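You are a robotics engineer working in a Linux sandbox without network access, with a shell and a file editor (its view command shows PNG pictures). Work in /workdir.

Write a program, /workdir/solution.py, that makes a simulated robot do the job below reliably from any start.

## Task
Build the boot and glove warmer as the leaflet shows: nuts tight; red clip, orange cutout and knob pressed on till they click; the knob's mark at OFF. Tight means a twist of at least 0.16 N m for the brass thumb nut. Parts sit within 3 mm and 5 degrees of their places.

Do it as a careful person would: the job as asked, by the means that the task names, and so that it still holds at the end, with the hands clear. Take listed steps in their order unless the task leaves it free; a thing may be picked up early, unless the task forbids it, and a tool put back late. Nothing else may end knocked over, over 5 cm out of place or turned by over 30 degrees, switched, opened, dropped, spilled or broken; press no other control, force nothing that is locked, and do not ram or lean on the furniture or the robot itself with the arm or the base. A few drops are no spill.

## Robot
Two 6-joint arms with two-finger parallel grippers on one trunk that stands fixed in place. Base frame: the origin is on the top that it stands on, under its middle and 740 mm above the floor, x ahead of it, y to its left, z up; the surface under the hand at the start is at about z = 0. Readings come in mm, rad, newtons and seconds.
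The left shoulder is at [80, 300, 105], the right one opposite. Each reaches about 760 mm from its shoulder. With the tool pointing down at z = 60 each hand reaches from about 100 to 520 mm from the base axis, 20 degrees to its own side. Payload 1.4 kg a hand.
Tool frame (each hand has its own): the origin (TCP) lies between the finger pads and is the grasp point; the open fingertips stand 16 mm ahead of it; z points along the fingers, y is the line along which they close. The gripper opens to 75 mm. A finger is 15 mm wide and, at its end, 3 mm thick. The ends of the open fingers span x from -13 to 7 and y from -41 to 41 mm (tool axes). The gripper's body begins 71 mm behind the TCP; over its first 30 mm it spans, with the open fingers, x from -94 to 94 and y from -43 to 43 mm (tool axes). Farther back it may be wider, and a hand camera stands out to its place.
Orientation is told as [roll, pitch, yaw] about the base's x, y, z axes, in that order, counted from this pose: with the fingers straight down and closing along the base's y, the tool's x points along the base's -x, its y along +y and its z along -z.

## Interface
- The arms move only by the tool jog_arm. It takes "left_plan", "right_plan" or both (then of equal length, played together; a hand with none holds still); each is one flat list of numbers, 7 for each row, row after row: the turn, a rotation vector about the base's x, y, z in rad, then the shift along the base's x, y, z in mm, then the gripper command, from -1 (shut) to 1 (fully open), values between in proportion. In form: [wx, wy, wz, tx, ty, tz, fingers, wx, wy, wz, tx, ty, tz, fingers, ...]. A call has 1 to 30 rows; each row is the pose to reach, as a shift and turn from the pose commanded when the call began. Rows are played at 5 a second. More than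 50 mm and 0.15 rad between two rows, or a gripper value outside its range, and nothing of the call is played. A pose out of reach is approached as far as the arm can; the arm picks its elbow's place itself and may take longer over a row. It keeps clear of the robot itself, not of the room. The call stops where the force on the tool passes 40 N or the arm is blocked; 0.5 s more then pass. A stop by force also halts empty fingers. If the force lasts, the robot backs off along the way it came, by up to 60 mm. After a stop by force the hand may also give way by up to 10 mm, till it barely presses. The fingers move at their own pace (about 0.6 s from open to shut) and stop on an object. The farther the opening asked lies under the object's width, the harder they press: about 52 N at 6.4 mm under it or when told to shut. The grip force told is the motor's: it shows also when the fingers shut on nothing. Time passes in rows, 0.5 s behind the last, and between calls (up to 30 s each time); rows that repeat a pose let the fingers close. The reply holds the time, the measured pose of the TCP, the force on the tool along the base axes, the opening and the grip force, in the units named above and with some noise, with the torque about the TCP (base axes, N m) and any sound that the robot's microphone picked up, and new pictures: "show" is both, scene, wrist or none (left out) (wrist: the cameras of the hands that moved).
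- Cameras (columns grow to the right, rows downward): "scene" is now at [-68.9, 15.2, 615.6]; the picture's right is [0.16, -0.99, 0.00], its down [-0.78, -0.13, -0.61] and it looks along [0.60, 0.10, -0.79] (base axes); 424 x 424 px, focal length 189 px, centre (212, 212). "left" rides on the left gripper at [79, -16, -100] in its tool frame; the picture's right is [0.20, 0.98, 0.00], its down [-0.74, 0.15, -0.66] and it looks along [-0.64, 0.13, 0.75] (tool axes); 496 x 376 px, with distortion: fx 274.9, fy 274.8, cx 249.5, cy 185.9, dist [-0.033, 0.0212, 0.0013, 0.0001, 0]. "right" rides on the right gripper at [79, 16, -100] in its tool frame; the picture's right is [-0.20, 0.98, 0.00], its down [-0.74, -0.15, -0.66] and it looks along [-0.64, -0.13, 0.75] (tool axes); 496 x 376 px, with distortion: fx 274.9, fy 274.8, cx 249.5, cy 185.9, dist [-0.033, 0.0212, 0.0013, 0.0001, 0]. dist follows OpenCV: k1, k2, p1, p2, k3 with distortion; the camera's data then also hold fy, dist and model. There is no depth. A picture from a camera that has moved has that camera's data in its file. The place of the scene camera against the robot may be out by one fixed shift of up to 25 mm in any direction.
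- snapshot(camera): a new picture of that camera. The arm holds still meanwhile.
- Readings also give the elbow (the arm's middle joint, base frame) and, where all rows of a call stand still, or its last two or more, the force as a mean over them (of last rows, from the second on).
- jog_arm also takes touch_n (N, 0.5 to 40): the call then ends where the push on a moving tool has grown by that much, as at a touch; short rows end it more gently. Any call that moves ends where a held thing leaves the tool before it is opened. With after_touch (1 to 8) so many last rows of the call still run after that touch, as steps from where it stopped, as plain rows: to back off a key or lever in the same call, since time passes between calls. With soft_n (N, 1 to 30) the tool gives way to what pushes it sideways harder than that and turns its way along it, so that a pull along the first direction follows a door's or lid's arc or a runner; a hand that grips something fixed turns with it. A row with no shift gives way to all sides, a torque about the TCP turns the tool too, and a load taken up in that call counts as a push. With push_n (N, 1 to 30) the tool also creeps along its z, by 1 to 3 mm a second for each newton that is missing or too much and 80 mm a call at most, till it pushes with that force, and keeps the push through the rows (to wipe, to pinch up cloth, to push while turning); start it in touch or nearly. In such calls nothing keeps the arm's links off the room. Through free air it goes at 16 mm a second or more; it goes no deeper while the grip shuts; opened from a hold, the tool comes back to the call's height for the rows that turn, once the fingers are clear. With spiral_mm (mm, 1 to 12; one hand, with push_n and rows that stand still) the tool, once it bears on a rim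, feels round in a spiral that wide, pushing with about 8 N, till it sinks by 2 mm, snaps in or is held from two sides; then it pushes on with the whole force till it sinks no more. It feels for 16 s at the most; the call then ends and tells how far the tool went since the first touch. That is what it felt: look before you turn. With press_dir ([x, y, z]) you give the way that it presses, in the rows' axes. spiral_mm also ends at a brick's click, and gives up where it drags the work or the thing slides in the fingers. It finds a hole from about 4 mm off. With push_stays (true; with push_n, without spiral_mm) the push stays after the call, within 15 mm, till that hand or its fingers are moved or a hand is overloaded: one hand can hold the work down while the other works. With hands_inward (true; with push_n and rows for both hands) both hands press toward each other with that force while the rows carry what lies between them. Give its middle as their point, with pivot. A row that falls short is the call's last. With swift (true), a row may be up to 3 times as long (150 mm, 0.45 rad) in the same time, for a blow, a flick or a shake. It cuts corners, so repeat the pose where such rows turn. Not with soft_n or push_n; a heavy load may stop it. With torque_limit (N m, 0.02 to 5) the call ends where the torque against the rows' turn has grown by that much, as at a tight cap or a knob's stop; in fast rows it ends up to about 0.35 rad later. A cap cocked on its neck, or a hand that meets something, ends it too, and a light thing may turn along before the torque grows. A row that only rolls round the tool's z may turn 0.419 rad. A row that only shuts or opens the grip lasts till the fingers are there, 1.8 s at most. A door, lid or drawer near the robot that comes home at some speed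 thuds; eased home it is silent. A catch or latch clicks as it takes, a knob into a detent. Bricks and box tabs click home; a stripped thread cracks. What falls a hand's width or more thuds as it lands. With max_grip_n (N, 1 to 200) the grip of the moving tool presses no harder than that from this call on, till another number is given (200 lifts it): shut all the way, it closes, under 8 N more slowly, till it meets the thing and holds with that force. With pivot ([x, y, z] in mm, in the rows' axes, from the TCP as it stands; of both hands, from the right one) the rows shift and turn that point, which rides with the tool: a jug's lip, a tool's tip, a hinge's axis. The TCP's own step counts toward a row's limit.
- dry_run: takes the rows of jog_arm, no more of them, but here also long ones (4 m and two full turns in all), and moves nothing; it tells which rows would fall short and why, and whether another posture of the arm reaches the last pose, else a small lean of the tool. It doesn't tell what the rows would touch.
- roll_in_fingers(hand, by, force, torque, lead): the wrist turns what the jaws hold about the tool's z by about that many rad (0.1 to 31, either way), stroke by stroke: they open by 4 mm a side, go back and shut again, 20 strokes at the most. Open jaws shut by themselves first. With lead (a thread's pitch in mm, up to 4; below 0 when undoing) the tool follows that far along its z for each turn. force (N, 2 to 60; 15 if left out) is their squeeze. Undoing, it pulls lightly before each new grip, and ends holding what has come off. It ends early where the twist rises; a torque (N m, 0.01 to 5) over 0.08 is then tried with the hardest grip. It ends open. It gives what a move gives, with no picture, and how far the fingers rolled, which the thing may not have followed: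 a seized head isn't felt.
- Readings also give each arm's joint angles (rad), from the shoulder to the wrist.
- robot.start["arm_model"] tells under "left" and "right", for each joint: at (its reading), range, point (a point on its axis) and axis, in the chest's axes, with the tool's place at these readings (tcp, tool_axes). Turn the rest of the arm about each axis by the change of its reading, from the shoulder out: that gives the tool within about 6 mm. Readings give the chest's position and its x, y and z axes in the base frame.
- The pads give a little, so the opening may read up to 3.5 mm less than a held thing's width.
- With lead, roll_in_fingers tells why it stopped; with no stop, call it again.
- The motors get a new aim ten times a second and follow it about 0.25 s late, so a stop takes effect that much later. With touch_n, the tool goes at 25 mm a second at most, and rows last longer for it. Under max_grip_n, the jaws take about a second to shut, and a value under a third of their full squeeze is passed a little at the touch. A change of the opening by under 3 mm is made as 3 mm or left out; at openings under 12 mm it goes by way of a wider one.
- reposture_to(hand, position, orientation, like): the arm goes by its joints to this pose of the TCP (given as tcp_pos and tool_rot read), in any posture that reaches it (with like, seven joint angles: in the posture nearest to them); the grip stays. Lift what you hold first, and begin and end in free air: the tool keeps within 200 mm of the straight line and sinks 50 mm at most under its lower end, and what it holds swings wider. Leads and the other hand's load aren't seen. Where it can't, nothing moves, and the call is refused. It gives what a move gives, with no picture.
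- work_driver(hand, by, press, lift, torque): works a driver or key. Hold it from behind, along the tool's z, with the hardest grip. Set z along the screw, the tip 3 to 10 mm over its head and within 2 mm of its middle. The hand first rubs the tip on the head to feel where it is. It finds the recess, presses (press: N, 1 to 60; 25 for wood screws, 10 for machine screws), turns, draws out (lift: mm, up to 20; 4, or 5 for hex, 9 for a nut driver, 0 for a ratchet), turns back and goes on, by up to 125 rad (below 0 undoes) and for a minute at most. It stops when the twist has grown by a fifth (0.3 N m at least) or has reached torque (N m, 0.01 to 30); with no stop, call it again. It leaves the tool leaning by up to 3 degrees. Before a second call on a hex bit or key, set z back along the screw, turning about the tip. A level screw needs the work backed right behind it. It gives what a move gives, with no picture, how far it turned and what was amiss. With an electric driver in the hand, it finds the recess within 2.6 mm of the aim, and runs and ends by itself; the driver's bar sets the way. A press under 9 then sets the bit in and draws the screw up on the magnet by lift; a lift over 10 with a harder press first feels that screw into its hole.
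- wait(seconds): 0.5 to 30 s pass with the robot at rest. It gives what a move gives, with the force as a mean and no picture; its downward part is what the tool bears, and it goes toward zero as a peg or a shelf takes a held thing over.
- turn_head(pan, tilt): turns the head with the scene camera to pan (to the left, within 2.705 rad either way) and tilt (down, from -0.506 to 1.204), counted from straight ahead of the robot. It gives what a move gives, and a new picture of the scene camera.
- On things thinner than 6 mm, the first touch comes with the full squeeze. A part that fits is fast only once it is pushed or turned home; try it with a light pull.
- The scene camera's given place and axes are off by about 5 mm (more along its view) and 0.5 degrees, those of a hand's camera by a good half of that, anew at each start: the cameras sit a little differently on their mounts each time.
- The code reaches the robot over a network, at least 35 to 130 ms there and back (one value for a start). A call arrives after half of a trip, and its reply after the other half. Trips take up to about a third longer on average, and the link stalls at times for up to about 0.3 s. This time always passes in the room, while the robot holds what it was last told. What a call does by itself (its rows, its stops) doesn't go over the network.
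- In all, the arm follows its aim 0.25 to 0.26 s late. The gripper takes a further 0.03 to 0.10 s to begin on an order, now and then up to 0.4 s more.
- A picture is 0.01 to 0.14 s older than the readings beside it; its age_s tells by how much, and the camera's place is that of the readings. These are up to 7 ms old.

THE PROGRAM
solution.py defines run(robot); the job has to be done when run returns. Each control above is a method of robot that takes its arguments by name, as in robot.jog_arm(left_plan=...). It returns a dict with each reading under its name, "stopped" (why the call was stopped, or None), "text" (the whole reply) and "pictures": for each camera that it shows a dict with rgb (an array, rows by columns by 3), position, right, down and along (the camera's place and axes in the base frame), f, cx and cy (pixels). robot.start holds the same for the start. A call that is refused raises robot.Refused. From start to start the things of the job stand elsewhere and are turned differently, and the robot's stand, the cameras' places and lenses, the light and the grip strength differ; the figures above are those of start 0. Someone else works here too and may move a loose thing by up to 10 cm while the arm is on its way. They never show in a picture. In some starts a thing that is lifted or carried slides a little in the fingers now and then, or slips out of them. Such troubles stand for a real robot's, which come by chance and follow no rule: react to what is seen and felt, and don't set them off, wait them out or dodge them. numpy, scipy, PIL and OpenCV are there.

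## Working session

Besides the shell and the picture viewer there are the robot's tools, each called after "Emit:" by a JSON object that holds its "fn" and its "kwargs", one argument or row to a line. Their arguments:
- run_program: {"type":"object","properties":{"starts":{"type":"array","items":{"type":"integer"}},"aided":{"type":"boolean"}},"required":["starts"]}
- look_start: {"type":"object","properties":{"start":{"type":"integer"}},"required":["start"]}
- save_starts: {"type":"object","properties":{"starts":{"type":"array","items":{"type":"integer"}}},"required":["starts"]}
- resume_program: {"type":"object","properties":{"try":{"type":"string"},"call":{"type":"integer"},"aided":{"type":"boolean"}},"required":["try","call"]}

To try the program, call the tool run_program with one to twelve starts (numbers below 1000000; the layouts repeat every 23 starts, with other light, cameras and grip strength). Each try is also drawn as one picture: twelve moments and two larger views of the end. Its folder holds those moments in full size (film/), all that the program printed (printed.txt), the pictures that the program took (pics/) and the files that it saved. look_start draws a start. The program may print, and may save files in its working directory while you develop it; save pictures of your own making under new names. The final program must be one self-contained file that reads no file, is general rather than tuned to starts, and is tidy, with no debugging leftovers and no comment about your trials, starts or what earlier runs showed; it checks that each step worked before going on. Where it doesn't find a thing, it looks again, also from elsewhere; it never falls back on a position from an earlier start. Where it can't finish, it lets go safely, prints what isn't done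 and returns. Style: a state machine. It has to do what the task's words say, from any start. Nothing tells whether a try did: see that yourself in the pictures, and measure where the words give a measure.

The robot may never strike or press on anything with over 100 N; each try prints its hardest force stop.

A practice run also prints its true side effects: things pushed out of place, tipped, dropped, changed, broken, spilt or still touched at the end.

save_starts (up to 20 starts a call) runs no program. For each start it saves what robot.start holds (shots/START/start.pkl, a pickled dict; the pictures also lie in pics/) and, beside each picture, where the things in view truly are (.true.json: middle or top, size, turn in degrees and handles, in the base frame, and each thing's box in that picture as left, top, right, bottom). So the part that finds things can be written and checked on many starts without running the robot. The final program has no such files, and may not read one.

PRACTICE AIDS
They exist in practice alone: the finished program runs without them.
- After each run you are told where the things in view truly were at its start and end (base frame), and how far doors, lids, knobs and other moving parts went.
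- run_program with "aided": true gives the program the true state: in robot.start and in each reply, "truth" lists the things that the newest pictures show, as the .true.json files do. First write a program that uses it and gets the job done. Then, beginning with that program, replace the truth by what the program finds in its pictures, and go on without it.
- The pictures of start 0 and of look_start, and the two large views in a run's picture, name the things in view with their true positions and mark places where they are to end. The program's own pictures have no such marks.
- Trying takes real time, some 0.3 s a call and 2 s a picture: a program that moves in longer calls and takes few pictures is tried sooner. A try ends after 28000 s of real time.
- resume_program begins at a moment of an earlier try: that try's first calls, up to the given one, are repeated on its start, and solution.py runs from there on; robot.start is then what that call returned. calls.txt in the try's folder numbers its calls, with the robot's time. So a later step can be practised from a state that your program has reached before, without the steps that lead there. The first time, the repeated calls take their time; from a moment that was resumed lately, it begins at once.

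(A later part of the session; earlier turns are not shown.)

```bash
cd /workdir && cat src/j_hands.py
```

```text
# ---------------------------------------------------------------- what the hands' cameras tell

class Missing(Setback):
    """A part isn't where it was expected."""

    def __init__(self, part):
        super().__init__(f"the {part.kind.name} isn't where it was")
        self.part = part


class Eyes:
    """Measures loose parts, held parts and seats in single pictures of a hand's camera."""

    def __init__(self, rig):
        self.rig, self.bench = rig, rig.bench

    def locate(self, view, part):
        """Notes where a loose part is."""
        things = self.bench.standing([part]) + [(TRUNK, self.rig.cal.base())]
        T = Finder([view], things, self.bench.ground(), self.rig.rng).near(part.kind, part.T)
        if T is not None:
            part.T = T
        elif view.shows(carry(part.T, part.kind.solid.dots[0]), things).mean() > 0.45:
            raise Missing(part)

    def inspect(self, view, arm):
        """Notes how the held part sits in the fingers, where it may have slid or even turned."""
        def fitted(start, info):
            outward = np.kron(np.eye(2), axes(view.tool))
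            return fit_edges([view], solid, start, outward @ info @ outward.T, things)

        kind = arm.part.kind
        if arm.emptied:
            raise Setback(f"the {kind.name} has slipped out")
        (hold, info), solid, things = arm.belief, [(kind.solid, HERE)], self.bench.standing()
        fit = fitted(view.tool @ hold, info)
        dbg('  hold', round(fit.even, 2), fit.count, deg(gap(hold, inv(view.tool) @ fit.T)))  #DEV
        across, to_pads = unit(np.cross(Y, at(inv(view.tool_in_camera)))), lever(-at(hold))
        for most, spread, gain in ((0, 1, 0.1), (40, 4, 0.06 + 0.7 / np.sqrt(fit.count + 1))):
            turns = about(Y, rad(np.arange(-most, most + 1, 2.5)))
            slides = pose(np.outer(np.arange(-16, 16.1, 0.8), across), turns[:, None]).reshape(-1, 4, 4)
            doubt = to_pads.T @ certainty((1, spread, 1), (3, 1, 3)) @ to_pads
            starts = best_starts(view, solid, fit.T, view.tool @ slides @ hold, things)
            slid = max((fitted(start, doubt) for start in starts), key=lambda fit: fit.even, default=fit)
            if slid.even > max(fit.even + gain, 0.45) and slid.weight > fit.weight:
                dbg('  slid', round(slid.even, 2), slid.count, deg(gap(hold, inv(view.tool) @ slid.T)))  #DEV
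                fit, arm.belief = slid, (inv(view.tool) @ slid.T, doubt)
        arm.part.T = with_mark([view], kind, fit.T)
        arm.hold = inv(view.tool) @ arm.part.T
        arm.belief = arm.belief[0] @ inv(fit.T) @ arm.part.T, arm.belief[1]

    def case_in(self, view, near, others):
        """The pose in which a view shows the case, fitted best near a point. Follows the case if it has slid."""
        def fitted(start, turns, shifts):
            return fit_edges([view], group, start, to_near.T @ certainty(turns, shifts) @ to_near, others)

        bench, to_near = self.bench, lever(near - at(self.bench.case))
        group = [(CASE, HERE)] + [(DECK.solid, part.step.seat) for part in bench.fitted if part.kind is DECK]
        others = [thing for thing in others if thing[0] not in (CASE, *dict(group))]
        fit = fitted(bench.case, 0.4, 1.5)
        for moves in (planar_moves(20, 2, np.arange(-8, 8.1, 1)), planar_moves(108, 4, np.arange(-12, 13, 2))):
            if fit.support < 0.55 and fit.count > 80:
                starts = best_starts(view, group, bench.case, nudged(bench.case, moves), others, 5)
                found = max((fitted(start, (0.4, 0.4, 2), (4, 4, 1.5)) for start in starts),
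                            key=lambda fit: fit.support, default=fit)
                fit = found if found.support > max(fit.support + 0.1, 0.55) and found.count > 80 else fit
        slid = norm(gap(bench.case, fit.T)[2:5] * [100, 1, 1])
        dbg('  case', round(fit.support, 2), fit.count, deg(gap(bench.case, fit.T)), 'sight', round(view.sighting.support, 2), view.sighting.count)  #DEV
        if slid > 2 and fit.support > 0.55 and fit.count > 150:
            bench.move_case(fit.T)
        return fit.T

    def seat_in(self, view, step, part):
        """The pose in which a view shows the seat of a step's part."""
        bench, riding = self.bench, [(part.kind.solid, part.T)]
        frame = self.case_in(view, at(bench.seat(step)), bench.standing([part]) + riding)
        under = bench.carrier(step)
        if under:
            info = certainty(0.1, (0.5, 0.5, 0.1)) if step.onto is DECK else certainty((1.5, 1.5, 0.1), 0.3)
            fit = fit_edges([view], [(under.kind.solid, HERE)], frame @ inv(bench.case) @ under.T, info,
                            bench.standing([part, under]) + riding)
            dbg('  under', round(fit.support, 2), fit.count, deg(gap(frame @ under.step.seat, fit.T)))  #DEV
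            under.T = bench.case @ inv(frame) @ fit.T
            frame = fit.T @ inv(under.step.seat)
        return frame @ step.seat

    def seating(self, view, part, step):
        """How a part sits on its seat: the nudge from the seat to the part, and the share of its edges that show so."""
        seat, others = self.seat_in(view, step, part), self.bench.standing([part])
        solid, raised = [(part.kind.solid, HERE)], shifted(seat, np.outer(np.arange(-2, step.depth + 3, 0.5), Z))
        starts = [shifted(seat, (at(part.T) - at(seat)) * Z), *best_starts(view, solid, seat, raised, others, 2)]
        fits = [fit_edges([view], solid, start, certainty((1.5, 1.5, 2), (0.4, 0.4, 2)), others) for start in starts]
        fit = max(fits, key=lambda fit: fit.even + 0.1 * (fit is fits[0]))
        T = with_mark([view], part.kind, fit.T)
        dbg('  seating', round(fit.support, 2), fit.count, deg(gap(seat, T)))  #DEV
        return gap(seat, T), fit.support


# ---------------------------------------------------------------- handling a part

def between_pads(kind, hold, grasp):
    """The pose that a part takes when the pads close on it."""
    if kind.round:
        rot = aligning(axes(hold) @ Z, unit(axes(hold) @ Z * [1, 0, 1]))
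    else:
        rot = aligning(axes(hold) @ axes(grasp) @ Y, Y)
    return pose(rot @ at(hold) * [1, 0, 1], rot @ axes(hold))


def unlike(A, B, kind):
    """How much two poses of a part differ: mm at its middle, or degrees / 1.5."""
    return max(norm(kind.middle_of(A) - kind.middle_of(B)), np.degrees(norm(gap(A, B)[:3])) / 1.5)


class Hands:
    """Picks parts up, sets them down and fits them, checking by sight and feel."""

    def __init__(self, rig):
        self.rig, self.bench, self.eyes = rig, rig.bench, Eyes(rig)

    def approach(self, plan):
        """Brings the hand behind its grasp and looks at the part from there."""
        rig, arm = self.rig, plan.arm
        opening = plan.source.opening(plan.width, plan.spare)
        rig.grip(arm, min(arm.asked, opening))
        rig.travel(arm, arm.joints(backed(plan.source.T @ plan.grasp, BACK)))
        rig.grip(arm, opening)
        plan.part.T = plan.source.T
        self.eyes.locate(rig.look(arm), plan.part)

    def grasp(self, plan):
        rig, arm, part = self.rig, plan.arm, plan.part
        tool = part.T @ plan.grasp
        rig.glide(arm, backed(tool, 0.7 * BACK), tool)
        rig.trim(arm, tool)
        rig.grip(arm, 0)
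        dbg('  closed', arm.opening, plan.width, deg(gap(tool, arm.tool)))  #DEV
        if abs(arm.opening + 1.5 - plan.width) > 4:
            raise Setback(f"the grasp on the {part.kind.name} failed")
        arm.part, arm.width = part, plan.width
        arm.hold = between_pads(part.kind, inv(arm.tool) @ part.T, plan.grasp)
        to_pads = lever(-at(arm.hold))
        arm.belief = arm.hold, to_pads.T @ certainty((1, 2, 1), (1.0, 1.0, 0.8)) @ to_pads

    def lift(self, arm):
        self.rig.glide(arm, shifted(arm.tool, LIFT * Z))
        self.eyes.inspect(self.rig.look(arm), arm)

    def bring(self, plan):
        """Carries the held part over its target."""
        arm = plan.arm
        goal = arm.joints(shifted(plan.target.T @ inv(arm.hold), plan.target.lift * Z))
        if leeway(goal) < 0:
            raise Setback(f"the {plan.part.kind.name} is held awkwardly")
        self.rig.travel(arm, goal, 32)

    def let_go(self, plan):
        rig, arm, part = self.rig, plan.arm, plan.part
        rig.jog(arm, arm.q[None])
        part.T, arm.part = arm.tool @ arm.hold, None
        rig.grip(arm, plan.target.opening(arm.width, plan.spare))
        rig.glide(arm, backed(arm.tool, plan.target.back))

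    def set_down(self, plan):
        rig, arm, part = self.rig, plan.arm, plan.part
        self.eyes.inspect(rig.look(arm), arm)
        tool = shifted(plan.target.T @ inv(arm.hold), -2 * Z)
        rig.glide(arm, shifted(tool, 15 * Z), tool, pace=10)
        dbg('  down', deg(gap(arm.tool, tool)))  #DEV
        self.let_go(plan)
        part.T = BARE.laid(part.kind, axes(plan.target.T), part.middle)
        self.eyes.locate(rig.look(arm), part)

    def sighted_seat(self, plan, touching=False):
        """Looks at the held part and its seat. Gives the seat where the arm's readings have it.

        A part that touches the seat's rim tells its height, which one picture leaves in doubt.
        """
        arm, step = plan.arm, plan.target.step
        view = self.rig.look(arm, learn=not touching)
        plan.part.T = view.tool @ arm.hold
        seat = step.kind.likest(self.eyes.seat_in(view, step, plan.part), plan.target.T)
        if touching:
            (hold, info), up = arm.belief, np.r_[0, 0, 0, axes(view.tool)[2]]
            info = info + np.outer(up, up) / 0.5 ** 2
            too_high = at(view.tool @ hold)[2] - at(seat)[2] - step.depth
            arm.belief = nudged(hold, np.linalg.solve(info, -up * too_high / 0.5 ** 2)), info
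        self.eyes.inspect(view, arm)
        return arm.tool @ inv(view.tool) @ seat

    @staticmethod
    def bearing(arm, seat, height, force):
        """The joints' aim that holds the part this high over its seat and pushes it down with this force."""
        T = shifted(seat, height * Z)
        q = arm.joints(T @ inv(arm.hold))
        return q + arm.bias + arm.giving(q, -force * Z, at(T))

    @staticmethod
    def height(arm, seat):
        return at(arm.tool @ arm.hold)[2] - at(seat)[2]

    def lower(self, arm, seat, force):
        """Lets the held part slide down as far as it goes under a light push."""
        for _ in range(12):
            before = self.height(arm, seat)
            rows = [self.bearing(arm, seat, max(before - drop, 0), force) for drop in (2, 4, 6, 8, 8, 8)]
            self.rig.jog(arm, rows + shaking(np.r_[np.full(5, 0.024), 0]))
            dbg('  lower', deg(gap(seat, arm.tool @ arm.hold)), arm.force)  #DEV
            if not 0.3 < self.height(arm, seat) < before - 1:
                break

    def seek(self, arm, seat, step):
        """Shakes the held part down onto its seat's rim. Tells whether it has gone in."""
        light = 8 if step.snug else 3
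        heights, forces = [3, 2, 1, 0, -0.5] + 8 * [-1], 6 * [0] + [0.5, 1, 1.5, 2, 3, light, light]
        rows = [self.bearing(arm, seat, step.depth + height, force) for height, force in zip(heights, forces)]
        self.rig.jog(arm, rows + shaking(np.r_[np.full(12, 0.024), 0]))
        dbg('  seek', deg(gap(seat, arm.tool @ arm.hold)), arm.force)  #DEV
        if self.height(arm, seat) < step.depth - 2:
            self.lower(arm, seat, light - 1)
        return self.rig.clicked or self.height(arm, seat) < step.caught

    def enter(self, plan):
        """Finds the way into the seat, in a spiral if need be. Gives the seat where the arm's readings have it."""
        def hover():
            return shifted(seat, aside + (step.depth + 4) * Z) @ inv(arm.hold)

        rig, arm, step = self.rig, plan.arm, plan.target.step
        seat, rig.heard = self.sighted_seat(plan), ""
        if unlike(inv(plan.grasp), arm.hold, step.kind) > 8:
            raise Setback(f"the {step.kind.name} has slid in the fingers")
        rig.glide(arm, shifted(seat, (step.depth + 5) * Z) @ inv(arm.hold))
        for attempt in range(14):
            aside = 0.45 * np.sqrt(max(0, attempt - 2)) * about(Z, 2.4 * attempt) @ X
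            rig.settle(arm, hover())
            if attempt % 4 == 0:
                seat = self.sighted_seat(plan)
                if unlike(hover() @ arm.hold, arm.tool @ arm.hold, step.kind) > 2.5:
                    rig.settle(arm, hover())
            dbg('  hover', deg(gap(seat, arm.tool @ arm.hold)), aside)  #DEV
            if self.seek(arm, shifted(seat, aside), step):
                return seat
            if attempt < 2:
                seat = self.sighted_seat(plan, touching=True)
                dbg('  touching', deg(gap(seat, arm.tool @ arm.hold)))  #DEV
        raise Setback(f"the {step.kind.name} didn't find its seat")

    def press(self, arm, seat, step):
        """Pushes the held part home, harder and harder, and eases off again."""
        rig, force = self.rig, 8 if step.snug else 4
        for _ in range(24):
            before = self.height(arm, seat)
            if rig.clicked or arm.emptied or (force > 20 and before < 1 - 0.1 * force and not step.clicks):
                break
            rows = np.linspace(arm.aim, self.bearing(arm, seat, max(0, before - 1), force), 3)[1:]
            try:
                rig.jog(arm, np.vstack([rows, rows[-1] + shaking(np.r_[np.full(3, 0.02), 0])]))
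            except Stop:
                rig.resync(arm)
            dbg('  push', force, deg(gap(seat, arm.tool @ arm.hold)), arm.force, sounds(rig.heard))  #DEV
            force += 4 * (self.height(arm, seat) > before - 1.5)
            if force > 1.3 * step.push:
                break
        rows = np.linspace(arm.aim, self.bearing(arm, seat, max(0, self.height(arm, seat)), 0), 5)[1:]
        rig.jog(arm, rows + shaking(np.array([0, 0.02, 0.015, 0])))
        dbg('  eased', deg(gap(seat, arm.tool @ arm.hold)), arm.force)  #DEV

    def fit(self, plan, seat, wary):
        """Presses the held part into its seat, lets go and checks how it sits. Gives the nudge from its seat to it.

        A click is proof enough; else both feel and sight must speak against the part, or, if wary, sight alone.
        """
        arm, part, step = plan.arm, plan.part, plan.target.step
        under = self.bench.carrier(step)
        if under:
            seat = self.bench.seat(under.step) @ inv(under.T) @ seat if under.step.snug else seat
        self.press(arm, seat, step)
        if step.clicks and not self.rig.clicked:
            raise Setback(f"the {part.kind.name} didn't click")
        felt = self.height(arm, seat)
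        self.let_go(plan)
        miss, support = self.eyes.seating(self.rig.look(arm), part, step)
        unseen, high = support < 0.42, miss[5] > step.home
        doubted = felt > step.home - 0.5 and (unseen or high) or wary and (unseen or miss[5] > step.home + 2)
        if doubted and not step.clicks:
            raise Setback(f"the {part.kind.name} doesn't sit right")
        part.T, part.step = shifted(self.bench.seat(step), miss[5] * Z * (part.kind is NUT)), step
        return miss

    def withdraw(self, arm):
        """Gets a hand clear of what it is near. Gives the part that it has lost, if any."""
        rig, lost = self.rig, arm.part if arm.emptied else None
        if arm.adrift:
            rig.resync(arm)
        if lost:
            lost.T, arm.part = arm.tool @ arm.hold, None
        if not arm.part and not arm.asked:
            rig.grip(arm, min(WIDEST, arm.opening + 10))
        things = self.bench.obstacles(arm, [lost]) + [(BERTH, rig.cal.base())]
        ways = [-BACK * axes(arm.tool) @ Z, 45 * Z, 40 * Z + 30 * unit((at(arm.tool) - arm.root) * [1, 1, 0])]
        for way in ways[bool(arm.part):] if arm.room(arm.q[None], things, 12) < 12 else ():
            with suppress(Stop):
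                rig.glide(arm, shifted(arm.tool, way))
                break
        return lost


# ---------------------------------------------------------------- turning a fitted part

class Turning:
    """A grasp from straight above on the nut or the knob, with the arm that can turn it farthest."""
    OPENING, SQUEEZE, LEAD = 44.0, 15.0, 1.25

    def __init__(self, rig, part):
        self.rig, self.part, self.eyes = rig, part, Eyes(rig)
        angles, things, choices = rad(np.arange(-360, 361, 3.0)), rig.bench.obstacles(without=[part]), []
        for arm in rig.arms:
            q = arm.joints(np.array([self.tool(angles), backed(self.tool(angles), 28)]))
            free = leeway(q).min(0) > 0.08
            free[free] = arm.room(q[0, free], things, 5, self.OPENING) > 1.5
            for first, last in np.flatnonzero(np.diff(np.r_[0, free, 0])).reshape(-1, 2):
                worth = angles[last - 1] - angles[first] - norm(arm.root - part.middle) / 200
                choices.append((worth, arm, angles[first], angles[last - 1]))
        if not choices:
            raise Setback(f"no hand can turn the {part.kind.name}")
        _, self.arm, self.low, self.high = max(choices, key=lambda choice: choice[0])
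        self.middle = (self.low + self.high) / 2

    def tool(self, angle):
        return pose(at(self.part.T) + 21 * Z, about(Z, angle) @ DOWN)

    def sight(self):
        """Looks at the part. Gives the nudge from its seat to where it is."""
        arm, part = self.arm, self.part
        view = self.rig.look(arm, learn=False)
        miss, support = self.eyes.seating(view, part, part.step)
        if support < 0.35:
            raise Missing(part)
        part.T = shifted(self.rig.bench.seat(part.step), miss[5] * Z)
        return miss

    def reach(self, angle):
        """Brings the open fingers round the part."""
        self.rig.grip(self.arm, self.OPENING)
        self.rig.travel(self.arm, self.arm.joints(backed(self.tool(angle), 28)))
        self.sight()
        self.rig.glide(self.arm, self.tool(angle))

    def stroke(self, angle, lead=0.0):
        """Grips the part and turns it by an angle, unless it stops before. Tells whether it went all the way."""
        rig, arm = self.rig, self.arm
        rig.grip(arm, 0, self.SQUEEZE)
        if abs(arm.opening + 1.5 - self.part.kind.size[0]) > 4:
            raise Setback(f"the grasp on the {self.part.kind.name} failed")
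        axis, turns = pose(at(self.part.T)), np.linspace(0, angle, int(abs(angle) / 0.12) + 2)[1:]
        path = axis @ pose(np.outer(turns * lead / (2 * np.pi), Z), about(Z, turns)) @ inv(axis) @ arm.tool_at(arm.q)
        try:
            for q in np.array_split(arm.joints(path), len(path) // 20 + 1):
                rig.follow(arm, q, arm.giving(np.vstack([q, q[-1]]), -3 * Z, at(axis)), torque_limit=0.2)
        except Stop:
            rig.resync(arm)
            return False
        return True

    def bears(self, twist):
        """Twists the gripped nut with the wrist's own springiness. Tells whether it comes to stand under that."""
        rig, arm = self.rig, self.arm
        rig.jog(arm, arm.aim[None], max_grip_n=200)
        for _ in range(5):
            before = arm.q
            aim = before + arm.giving(before, -3 * Z, at(self.part.T)) - np.eye(6)[5] * 1000 * twist / STIFFNESS[5]
            if leeway(aim) < 0:
                break
            rig.jog(arm, [aim] * 3)
            dbg('  twist', (arm.q - before) * 1000, arm.moment, sounds(rig.heard[-1500:]))  #DEV
            if before[5] - arm.q[5] < 0.004:
                return True
        return False

    def swing_back(self):
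        self.rig.grip(self.arm, self.OPENING)
        angle = self.middle + wrap(heading(axes(self.arm.tool) @ DOWN @ X) - self.middle)
        angles = np.linspace(angle, self.high, int(abs(self.high - angle) / 0.27) + 2)[1:]
        self.rig.follow(self.arm, self.arm.joints(self.tool(angles)), swift=True)

    def leave(self):
        self.rig.jog(self.arm, self.arm.q[None])
        self.rig.grip(self.arm, self.OPENING)
        self.rig.glide(self.arm, backed(self.arm.tool, 30))

    def tighten(self):
        """Runs the nut down its stud, stroke by stroke, and twists it tight."""
        self.reach(self.high)
        for _ in range(int(60 / (self.high - self.low + 0.1)) + 1):
            ran = self.stroke(self.low + 0.05 - self.high, self.LEAD)
            if at(self.part.T)[2] < DECK_TOP + (0.3 if ran else 2.5) and self.bears(0.45):
                self.leave()
                self.sight()
                return
            self.swing_back()
            self.sight()
        raise Setback("the nut doesn't come tight")

    def zero(self):
        """Turns the knob till its mark is at OFF. Tells whether it has got there."""
        for _ in range(5):
            self.reach(self.middle)
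            off = self.sight()[2]
            self.stroke(np.clip(-off - 0.02 * np.sign(off), self.low - self.middle, self.high - self.middle))
            self.leave()
            if abs(self.sight()[2]) < rad(2.5):
                return True
        return False
```

```bash
cd /workdir && cat src/k_job.py src/g_plan.py
```

```text
# ---------------------------------------------------------------- looking over the table

CELLS = np.array(list(itertools.product(range(-280, 301, 40), range(-560, 561, 40), [15.0])))
CASE_MARKS = np.array(list(itertools.product((-110, -40, 70), (-110, -40, 40, 110), [40.0])))


class Scout:
    """Takes views of the table with the hands' cameras and finds the loose parts in them."""

    def __init__(self, rig):
        self.rig, self.bench, self.views = rig, rig.bench, []

    @property
    def blockers(self):
        return [(BULK, self.bench.case), (LEAFLET, self.bench.leaflet)]

    def peer(self, arm, points, wants, blockers=()):
        """Takes a view that shows much of what is wanted and is unlike the last ones. Tells if there was one."""
        rig, wanted = self.rig, wants > 0
        q = viewpoints(arm, rig.rng, 1500)
        worth = sight_quality(arm, q, points[wanted], blockers) @ wants[wanted]
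        worth *= 1 - np.minimum(norm((q - arm.aim) * JOINT_REACH) / 3000, 0.5)
        for view in self.views[-8:]:
            if view.hand == arm.hand:
                worth *= np.clip(norm(q - view.q) / 1.2, 0.3, 1)
        best = np.argsort(-worth)[:300]
        best = best[arm.room(q[best], self.bench.obstacles() + [(self.bench.unseen, HERE)], 30, WIDEST) > 22]
        if not len(best) or worth[best[0]] < 0.5:
            return False
        rig.make_room(arm)
        rig.travel(arm, q[best[0]])
        rig.grip(arm, WIDEST)
        self.views.append(rig.look(arm))
        return True

    def cover(self, arm, cells, wants, count):
        """Takes views of the wanted cells on an arm's side, and lowers the wants by what they show."""
        distance = np.array([norm(cells[:, :2] - other.root[:2]) for other in (arm, *self.rig.arms)])
        own, enough = distance[0] < distance.min(0) + 120, min(3, 0.04 * wants.sum())
        for _ in range(count):
            if (wants * own).sum() < enough or not self.peer(arm, cells, wants * own, self.blockers):
                break
            shown = sight_quality(arm, arm.q[None], cells, self.blockers)[0]
            gain = (wants * own * shown).sum()
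            wants *= 0.3 ** shown
            if gain < enough:
                break

    def survey(self):
        """Learns how the arms and cameras truly stand, and finds the leaflet and the parts."""
        rig, bench = self.rig, self.bench
        wants = np.where(clearance(CELLS[:, None], np.zeros(1), self.blockers + [(TRUNK, rig.cal.base())]) > 1, 1.0, 0)
        wants *= np.where(np.abs(CELLS[:, 0] - 60) < 240, 1, 0.5)
        for arm in rig.arms:
            for _ in range(4):
                if self.peer(arm, CASE_MARKS, np.ones(len(CASE_MARKS))):
                    wants *= 0.5 ** sight_quality(arm, arm.q[None], CELLS, self.blockers)[0]
            self.cover(arm, CELLS, wants, 12)
            rig.park(arm)
        for view in self.views:
            if view.sighting.support < 0.5 or view.sighting.count < 400:
                view.camera = rig.cal.camera(view.hand, view.q, view.drift)
        bench.leaflet = find_leaflet(self.views)
        self.identify(WITHIN_REACH, BARE)

    def search(self, centre, radius, count, afresh):
        """Looks for the missing parts round a point; if afresh, for all the loose parts there."""
        rig, bench = self.rig, self.bench
        area = np.clip([centre[:2] - radius, centre[:2] + radius], *WITHIN_REACH)
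        bench.unseen = Solid(Box(*area.T, (0, np.clip(max(kind.size.max() for kind in bench.missing) + 8, 50, 160))))
        cells = CELLS[norm((CELLS - centre)[:, :2]) < radius]
        cells[BULK.distance(carry(inv(bench.case), cells)) < 0, 2] = DECK_TOP + 10
        wants = np.where(clearance(cells[:, None], np.zeros(1), self.blockers + [(TRUNK, rig.cal.base())]) > 1, 1.0, 0)
        for arm in sorted(rig.arms, key=lambda arm: norm(at(arm.tool) - centre)):
            self.cover(arm, cells, wants, count)
        doubted = [part for part in bench.loose if afresh and norm((part.middle - centre)[:2]) < radius - 50]
        bench.parts = [part for part in bench.parts if part not in doubted]
        self.identify(area, bench.ground())

    def identify(self, area, ground):
        bench = self.bench
        finder = Finder(self.views, bench.standing() + [(TRUNK, self.rig.cal.base())], ground, self.rig.rng)
        found = [Part(kind, T) for kind, T in finder.parts(bench.missing, area)]
        dbg('found', len(self.views), 'views', [(p.kind.name, p.middle.round()) for p in found if len(found) < 9])  #DEV
        bench.parts, bench.unseen, self.views = bench.parts + found, None, []


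# ---------------------------------------------------------------- the job, as a state machine

class Job:
    """Each state is a method that does one thing and gives the next state."""
    MOST_SETBACKS = 12
    SEARCHES = ((130, 3, False), (260, 5, True), (1500, 12, True), (1500, 12, True))

    def __init__(self, robot):
        self.rig = Rig(robot)
        self.bench = self.hands = self.scout = self.plan = None
        self.to_do, self.flaws, self.setbacks, self.searches, self.last_seen = list(STEPS), [], 0, 0, np.zeros(3)

    def work(self):
        state = self.begin
        while state:
            state = self.advance(state)
        undone = self.flaws + [f"fitting the {step.kind.name}" for step in self.to_do]
        print("Not done: " + ", ".join(undone) if undone else "The warmer is built.")

    def advance(self, state):
        try:
            return state()
        except (Setback, self.rig.robot.Refused, ArithmeticError, ValueError) as setback:
            print(f"Setback: {setback}")
            self.setbacks += 1
            if isinstance(setback, Missing):
                self.forget(setback.part)
            if self.setbacks > self.MOST_SETBACKS + 3:
                return None
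            return self.recover

    def forget(self, part):
        self.last_seen, self.searches = part.middle, 0
        self.bench.parts.remove(part)

    def step_done(self):
        print(f"Fitted the {self.to_do.pop(0).kind.name}.")
        self.setbacks = 0
        return self.choose

    def begin(self):
        """Finds the board with the head's camera and lifts the hands."""
        robot = self.rig.robot
        heads = ((0, 0.9), (0.4, 0.9), (-0.4, 0.9), (0, 1.15), (0, 0.65))
        replies = itertools.chain([robot.start], (robot.turn_head(pan=pan, tilt=tilt) for pan, tilt in heads))
        boards = (find_board(View(r["pictures"]["scene"], camera_of(r["pictures"]["scene"]))) for r in replies)
        board = next((board for board in boards if board is not None), None)
        if board is None:
            print("The board with the case is nowhere to be seen.")
            return None
        self.rig.anchor(board)
        self.bench, self.hands, self.scout = self.rig.bench, Hands(self.rig), Scout(self.rig)
        for arm in self.rig.arms:
            self.rig.rise(arm)
        return self.survey

    def survey(self):
        for arm in self.rig.arms:
            self.rig.park(arm)
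        self.scout.survey()
        self.searches = 2
        return self.choose

    def search(self):
        """Looks for what is missing, each time in a wider circle."""
        self.searches += 1
        self.scout.search(self.last_seen, *self.SEARCHES[self.searches - 1])
        return self.choose

    def choose(self):
        """Decides what to do next."""
        bench = self.bench
        if not self.to_do or self.setbacks > self.MOST_SETBACKS:
            return self.finish
        step, held = self.to_do[0], next((arm.part for arm in bench.arms if arm.part), None)
        if any(part.step is step for part in bench.fitted):
            return self.turn
        parts = [part for part in bench.loose if part.kind is step.kind]
        if not held and bench.missing and self.searches < len(self.SEARCHES) - bool(parts):
            return self.search
        self.plan = self.plan_held(held, step) if held else self.plan_loose(parts, step)
        dbg(self.plan)  #DEV
        if self.plan:
            return self.deliver if held else self.fetch
        if held or not parts:
            return self.finish
        raise Missing(parts[0])

    def plan_held(self, part, step):
        """The part in the hand goes on to its seat, unless that has failed again or it was only in the way."""
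        wanted = part.kind is step.kind
        for least in (0.8, -2) if wanted and self.setbacks % 3 != 2 else ():
            plan = Planner(self.bench, part, 0, least).to_seat(step)
            if plan:
                return plan
        return self.plan_rest(part, 0 if wanted else 120)

    def plan_rest(self, part, away):
        return Planner(self.bench, part).aside(away) or Planner(self.bench, part, 0, -15).aside(0)

    def plan_loose(self, parts, step):
        """The cheapest transfer for a step; else one that clears the way for it; else a tight one."""
        def cheapest(*options):
            plans = [Planner(bench, part, self.setbacks, *options).to_seat(step) for part in parts]
            return min(filter(None, plans), key=lambda plan: plan.cost, default=None)

        def clearing():
            places = np.array([at(bench.seat(step)), *[part.middle for part in parts]])
            near = sorted(bench.loose, key=lambda other: other.kind.solid.distance(carry(inv(other.T), places)).min())
            for other in [other for other in near if other not in parts][:3]:
                plan = Planner(bench, other, self.setbacks).aside(120)
                if plan and cheapest(0.8, 13, [other]):
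                    return plan
            return None

        bench = self.bench
        return cheapest(0.8, 13) or cheapest(-0.5, 8) or clearing() or cheapest(-4, 8)

    def fetch(self):
        """Picks the planned part up, if it is where the plan has it."""
        plan = self.plan
        self.rig.make_room(plan.arm)
        self.hands.approach(plan)
        if unlike(plan.source.T, plan.part.T, plan.part.kind) > 5 + 2 * self.setbacks:
            raise Setback(f"the {plan.part.kind.name} has moved")
        self.hands.grasp(plan)
        if plan.half_done and (plan.target.step.snug or self.setbacks % 2):
            return self.reseat
        self.hands.lift(plan.arm)
        return self.deliver if unlike(inv(plan.grasp), plan.arm.hold, plan.part.kind) < 4 else self.choose

    def deliver(self):
        """Takes the held part to its seat, or sets it down to be taken anew."""
        plan = self.plan
        self.hands.bring(plan)
        if not plan.target.step:
            self.hands.set_down(plan)
            return self.choose
        return self.after_fit(self.hands.fit(plan, self.hands.enter(plan), wary=True))

    def reseat(self):
        """Presses a part home that has been found in its seat, but not at rest there."""
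        plan, self.rig.heard = self.plan, ""
        plan.target.T = plan.part.kind.likest(plan.target.T, plan.part.T)
        return self.after_fit(self.hands.fit(plan, self.hands.sighted_seat(plan), wary=False))

    def after_fit(self, miss):
        kind = self.plan.part.kind
        return self.turn if kind is NUT or kind is KNOB and abs(miss[2]) > rad(2.5) else self.step_done()

    def turn(self):
        """Tightens the nut, or sets the knob's mark to OFF."""
        part = next(part for part in self.bench.fitted if part.step is self.to_do[0])
        turning = Turning(self.rig, part)
        self.rig.make_room(turning.arm)
        if part.kind is NUT:
            turning.tighten()
        elif not turning.zero():
            self.flaws.append("setting the knob's mark to OFF")
        return self.step_done()

    def recover(self):
        """Gets the hands clear after a setback. Where setbacks heap up, what is known of the part is doubted."""
        for arm in self.rig.arms:
            lost = self.hands.withdraw(arm)
            if lost:
                self.forget(lost)
        if not self.bench.parts:
            return self.survey
        if self.setbacks % 3 == 0 and self.plan and self.plan.part in self.bench.loose:
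            self.forget(self.plan.part)
            self.searches = 1
        return self.choose

    def finish(self):
        """Sets down what a hand still holds and parks the arms."""
        for arm in self.rig.arms:
            plan = arm.part and self.plan_rest(arm.part, 0)
            if plan:
                self.hands.bring(plan)
                self.hands.set_down(plan)
            self.rig.grip(arm, max(arm.asked, 40))
            self.rig.park(arm)
        return None


def run(robot):
    Job(robot).work()


# ---------------------------------------------------------------- choosing grasps and where to change them

BACK = 40.0
LIFT = 30.0
BARE = Ground([(BOARD, HERE)])


def backed(tool, distance):
    return tool @ pose((0, 0, -distance))


@dataclass(eq=False)
class Spot:
    """A pose for a part: where it lies, where it may be set down to be taken anew, or its seat."""
    T: np.ndarray
    step: Step = None
    toll: float = 0.0

    @property
    def lift(self):
        return self.step.depth + 20 if self.step else LIFT

    @property
    def back(self):
        return 0.75 * BACK if self.step else BACK

    def opening(self, width, spare):
        return min(WIDEST, width + (7 if self.step else spare))


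@dataclass
class Plan:
    """The next transfer of a part: the tool's pose on the part, and the part's poses at its start and end."""
    cost: float
    part: Part
    arm: Arm
    grasp: np.ndarray
    width: float
    spare: float
    source: Spot
    target: Spot

    @property
    def half_done(self):
        """Whether the part is in the seat that it is meant for already."""
        miss = gap(self.part.kind.likest(self.target.T, self.part.T), self.part.T)
        step = self.target.step
        return step is not None and norm(miss[:3]) < rad(7) and norm(miss[3:5]) < 4 and miss[5] < step.depth - 2


class Planner:
    """Finds the cheapest chain of transfers that takes a part to its seat."""
    TRANSFER = 2.5

    def __init__(self, bench, part, setbacks=0, least=0.8, spare=13, without=()):
        """Least is the room that the hand needs, and spare how much wider than the part it opens.

        After setbacks chance has a say, so that other grasps come up.
        """
        self.bench, self.part, self.kind, self.least, self.spare = bench, part, part.kind, least, spare
        self.grasps, self.widths, self.prices = self.kind.grasps
        self.prices = self.prices + np.random.default_rng(setbacks).random(len(self.prices)) * min(setbacks // 2, 3)
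        self.things = bench.obstacles(without=[part, *without])
        self.holder = next((arm for arm in bench.arms if arm.part is part), None)
        if self.holder:
            self.grasps = np.concatenate([[self.kind.alike @ inv(self.holder.hold)], self.grasps])
            self.widths, self.prices = np.r_[self.holder.width, self.widths], np.r_[1.0, self.prices]
        self.spots, self.costs, self.checked, held = [], [], [], None
        if self.holder:
            held = np.full((2, *self.grasps.shape[:2]), np.inf, np.float32)
            held[bench.arms.index(self.holder), 0, 0] = 0
        self.add(Spot(part.T), held)

    def add(self, spot, costs=None):
        self.spots.append(spot)
        self.costs.append(np.array([self.reach(arm, spot) for arm in self.bench.arms]) if costs is None else costs)
        self.checked.append(np.full(self.costs[-1].shape, costs is not None))

    def reach(self, arm, spot):
        """What each grasp costs at a spot as far as the joints go."""
        tools = spot.T @ self.grasps
        costs = np.full(tools.shape[:2], np.inf, np.float32)
        usable = (tools[..., 2, 2] < 0.1) & (tools[..., 2, 3] + 79 * tools[..., 2, 0] - 100 * tools[..., 2, 2] > 25)
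        usable[usable] = leeway(inverse(arm.hand, inv(arm.cal.footing(arm.hand)) @ tools[usable])) > 0
        if usable.any():
            tools = tools[usable]
            q = arm.joints(np.array([tools, backed(tools, spot.back), shifted(tools, spot.lift * Z)]))
            room, slant = leeway(q).min(0), 1 + tools[:, 2, 2]
            cost = 1.5 * slant + 0.4 * np.abs(tools[:, 2, 1]) + 0.05 * np.abs(q[0, :, 4:]).sum(1)
            cost += (norm(at(tools)[:, :2] - arm.root[:2]) / 550) ** 4 + 0.3 * np.exp(-room / 0.06)
            for barred in arm.barred:
                cost += 6 * np.exp(-(norm((q - barred) * JOINT_REACH).min(0) / 100) ** 2)
            if spot.step:
                giving = arm.giving(q[0], -spot.step.push * Z, at(spot.T))
                room = np.minimum(room, leeway(q[0] + giving) + 0.03)
                cost += 1.5 * slant + 4 * norm(giving[:, 3:])
            costs[usable] = np.where(room > 0.035, cost, np.inf)
        return costs

    def check(self, k, side, partner):
        """Adds the costs of tight room and poor sight to the most promising grasps of one arm at a spot."""
        spot, arm, costs = self.spots[k], self.bench.arms[side], self.costs[k][side]
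        rank = np.where(self.checked[k][side], np.inf, costs + partner[:, None])
        best = np.argsort(rank, None)[:min(120, np.isfinite(rank).sum())]
        families, copies = np.unravel_index(best, rank.shape)
        for width in np.unique(self.widths[families]):
            which = families[self.widths[families] == width], copies[self.widths[families] == width]
            tools = spot.T @ self.grasps[which]
            room, berth = np.full(len(tools), 12.0), np.zeros(len(tools))
            wide = spot.opening(width, self.spare)
            for opening, back, lift, spare in ((wide, 0, 0, 0), (width, 0, 0, 0), (wide, 0.3, 0, 0), (wide, 0.6, 0, 0),
                                               (wide, 1, 0, 2), (width, 0, 0.5, 0), (width, 0, 1, 2)):
                alive = room > self.least
                if alive.any():
                    q = arm.joints(shifted(backed(tools[alive], back * spot.back), lift * spot.lift * Z))
                    balls = arm.balls(q, opening)
                    room[alive] = np.minimum(room[alive], clearance(*balls, self.things, 12) - spare)
                    berth[alive] = np.minimum(berth[alive], clearance(*balls, [(BERTH, arm.cal.base())], 1))
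            extra = 1.5 * np.exp(-room / 3) - berth / 3 + (0 if spot.step else 2 * self.hidden(arm, spot, tools))
            costs[which] += np.where((room > self.least) & ((berth == 0) | (k == 0)), extra, np.inf)
            self.checked[k][side][which] = True

    def hidden(self, arm, spot, tools):
        """For each grasp, whether something hides the part from the camera as the hand comes up to it."""
        eyes, middle = at(backed(tools, BACK) @ arm.cal.mount(arm.hand)), self.kind.middle_of(spot.T)
        sight = middle + np.linspace(0.1, 0.9, 24)[:, None] * (eyes - middle)[:, None]
        return clearance(sight, np.zeros(24), self.things, 1) < 0

    def search(self, goals):
        """The first transfer of the cheapest chain from the first spot to one of the goals, or None."""
        def links(k):
            return (best + best[k] + self.prices).min((1, 2)) + self.TRANSFER + (tolls + tolls[k]) / 2

        best, tolls = np.array([costs.min(2) for costs in self.costs]), np.array([spot.toll for spot in self.spots])
        lengths = np.array([links(k) for k in range(len(best))])
        while True:
            total, after, _ = dijkstra(np.where(np.isfinite(lengths), lengths, 0), indices=goals, min_only=True,
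                                       return_predecessors=True)
            if after[0] < 0:
                return None
            legs, k = [], 0
            while k not in goals:
                both = best[k] + best[after[k]] + self.prices
                legs.append((k, after[k], *np.unravel_index(both.argmin(), both.shape)))
                k = after[k]
            open_ends = [(k, other, side) for a, b, side, family in legs for k, other in ((a, b), (b, a))
                         if not self.checked[k][side, family, self.costs[k][side, family].argmin()]]
            if not open_ends:
                break
            for k, other, side in open_ends:
                self.check(k, side, best[other, side] + self.prices)
                best[k] = self.costs[k].min(2)
                lengths[k] = lengths[:, k] = links(k)
        a, b, side, family = legs[0]
        ends = [Spot(self.spots[k].T @ self.kind.alike[self.costs[k][side, family].argmin()], self.spots[k].step)
                for k in (a, b)]
        return Plan(total[0], self.part, self.bench.arms[side], self.grasps[family, 0], self.widths[family], self.spare,
                    *ends)

    def free_places(self, count, away):
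        """Flat, free places at least this far from the part: some that suit each arm and some that suit both."""
        radius = norm(self.kind.size[:2]) / 2 if self.kind.rests == (UPRIGHT,) else self.kind.size.max() / 2
        grid = np.array(list(itertools.product(range(-280, 281, 15), range(-525, 526, 15), [0.0])))
        ground = BARE.under(grid[:, None] + (radius + 8) * np.array([X, Y, -X, -Y, X + Y, -X - Y]))
        flat = (np.ptp(ground, axis=1) == 0) & on_table(grid + 100 * (X + Y)) & on_table(grid - 100 * (X + Y))
        grid = grid[flat & (norm((grid - self.part.middle)[:, :2]) >= away)]
        grid[:, 2] = BARE.under(grid)
        others = [(solid, T) for solid, T in self.things if solid is not BOARD]
        room = np.min([solid.distance(carry(inv(T), grid + 12 * Z)) for solid, T in others], 0) - radius
        strain = np.array([np.abs(norm(grid[:, :2] - arm.root[:2]) - 270) / 150 for arm in self.bench.arms]) ** 2
        places = []
        for worth in (*strain, strain.max(0)):
            worth = np.where(room > 14, worth + 2 * np.exp(-room / 30) + norm(grid - self.part.middle) / 800, np.inf)
            for _ in range(count):
                if np.isfinite(worth.min(initial=np.inf)):
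                    places.append(grid[worth.argmin()])
                    worth[norm(grid - places[-1]) < 60] = np.inf
        return places

    def add_stages(self, rests, count, away=0):
        for place, rest in itertools.product(self.free_places(count, away), rests):
            upright = abs(rest[2, 2]) > 0.9
            alike = len(self.kind.alike)
            yaws = [0] if upright and alike >= 24 else range(0, 180 if alike in (4, 48) else 360, 30)
            toll = (0 if upright else 1.5 if self.kind.round else 0.3) + norm(place - self.part.middle) / 1500
            for yaw in yaws:
                self.add(Spot(BARE.laid(self.kind, about(Z, rad(yaw)) @ rest, place), toll=toll))

    def to_seat(self, step):
        """The next transfer on the way to a step's seat, or None."""
        self.add(Spot(self.bench.seat(step), step))
        plan = self.search([1])
        for rests, count, enough in (((UPRIGHT,), 2, 6), (self.kind.rests, 2, 16), (self.kind.rests[:2], 5, np.inf)):
            if plan is None or plan.cost > enough:
                self.add_stages(rests, count)
                plan = self.search([1])
        return plan

    def aside(self, away):
        """A transfer to a free place at least this far off, or None."""
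        self.add_stages(self.kind.rests[:2], 3, away)
        return self.search(range(1, len(self.spots))) if len(self.spots) > 1 else None
```

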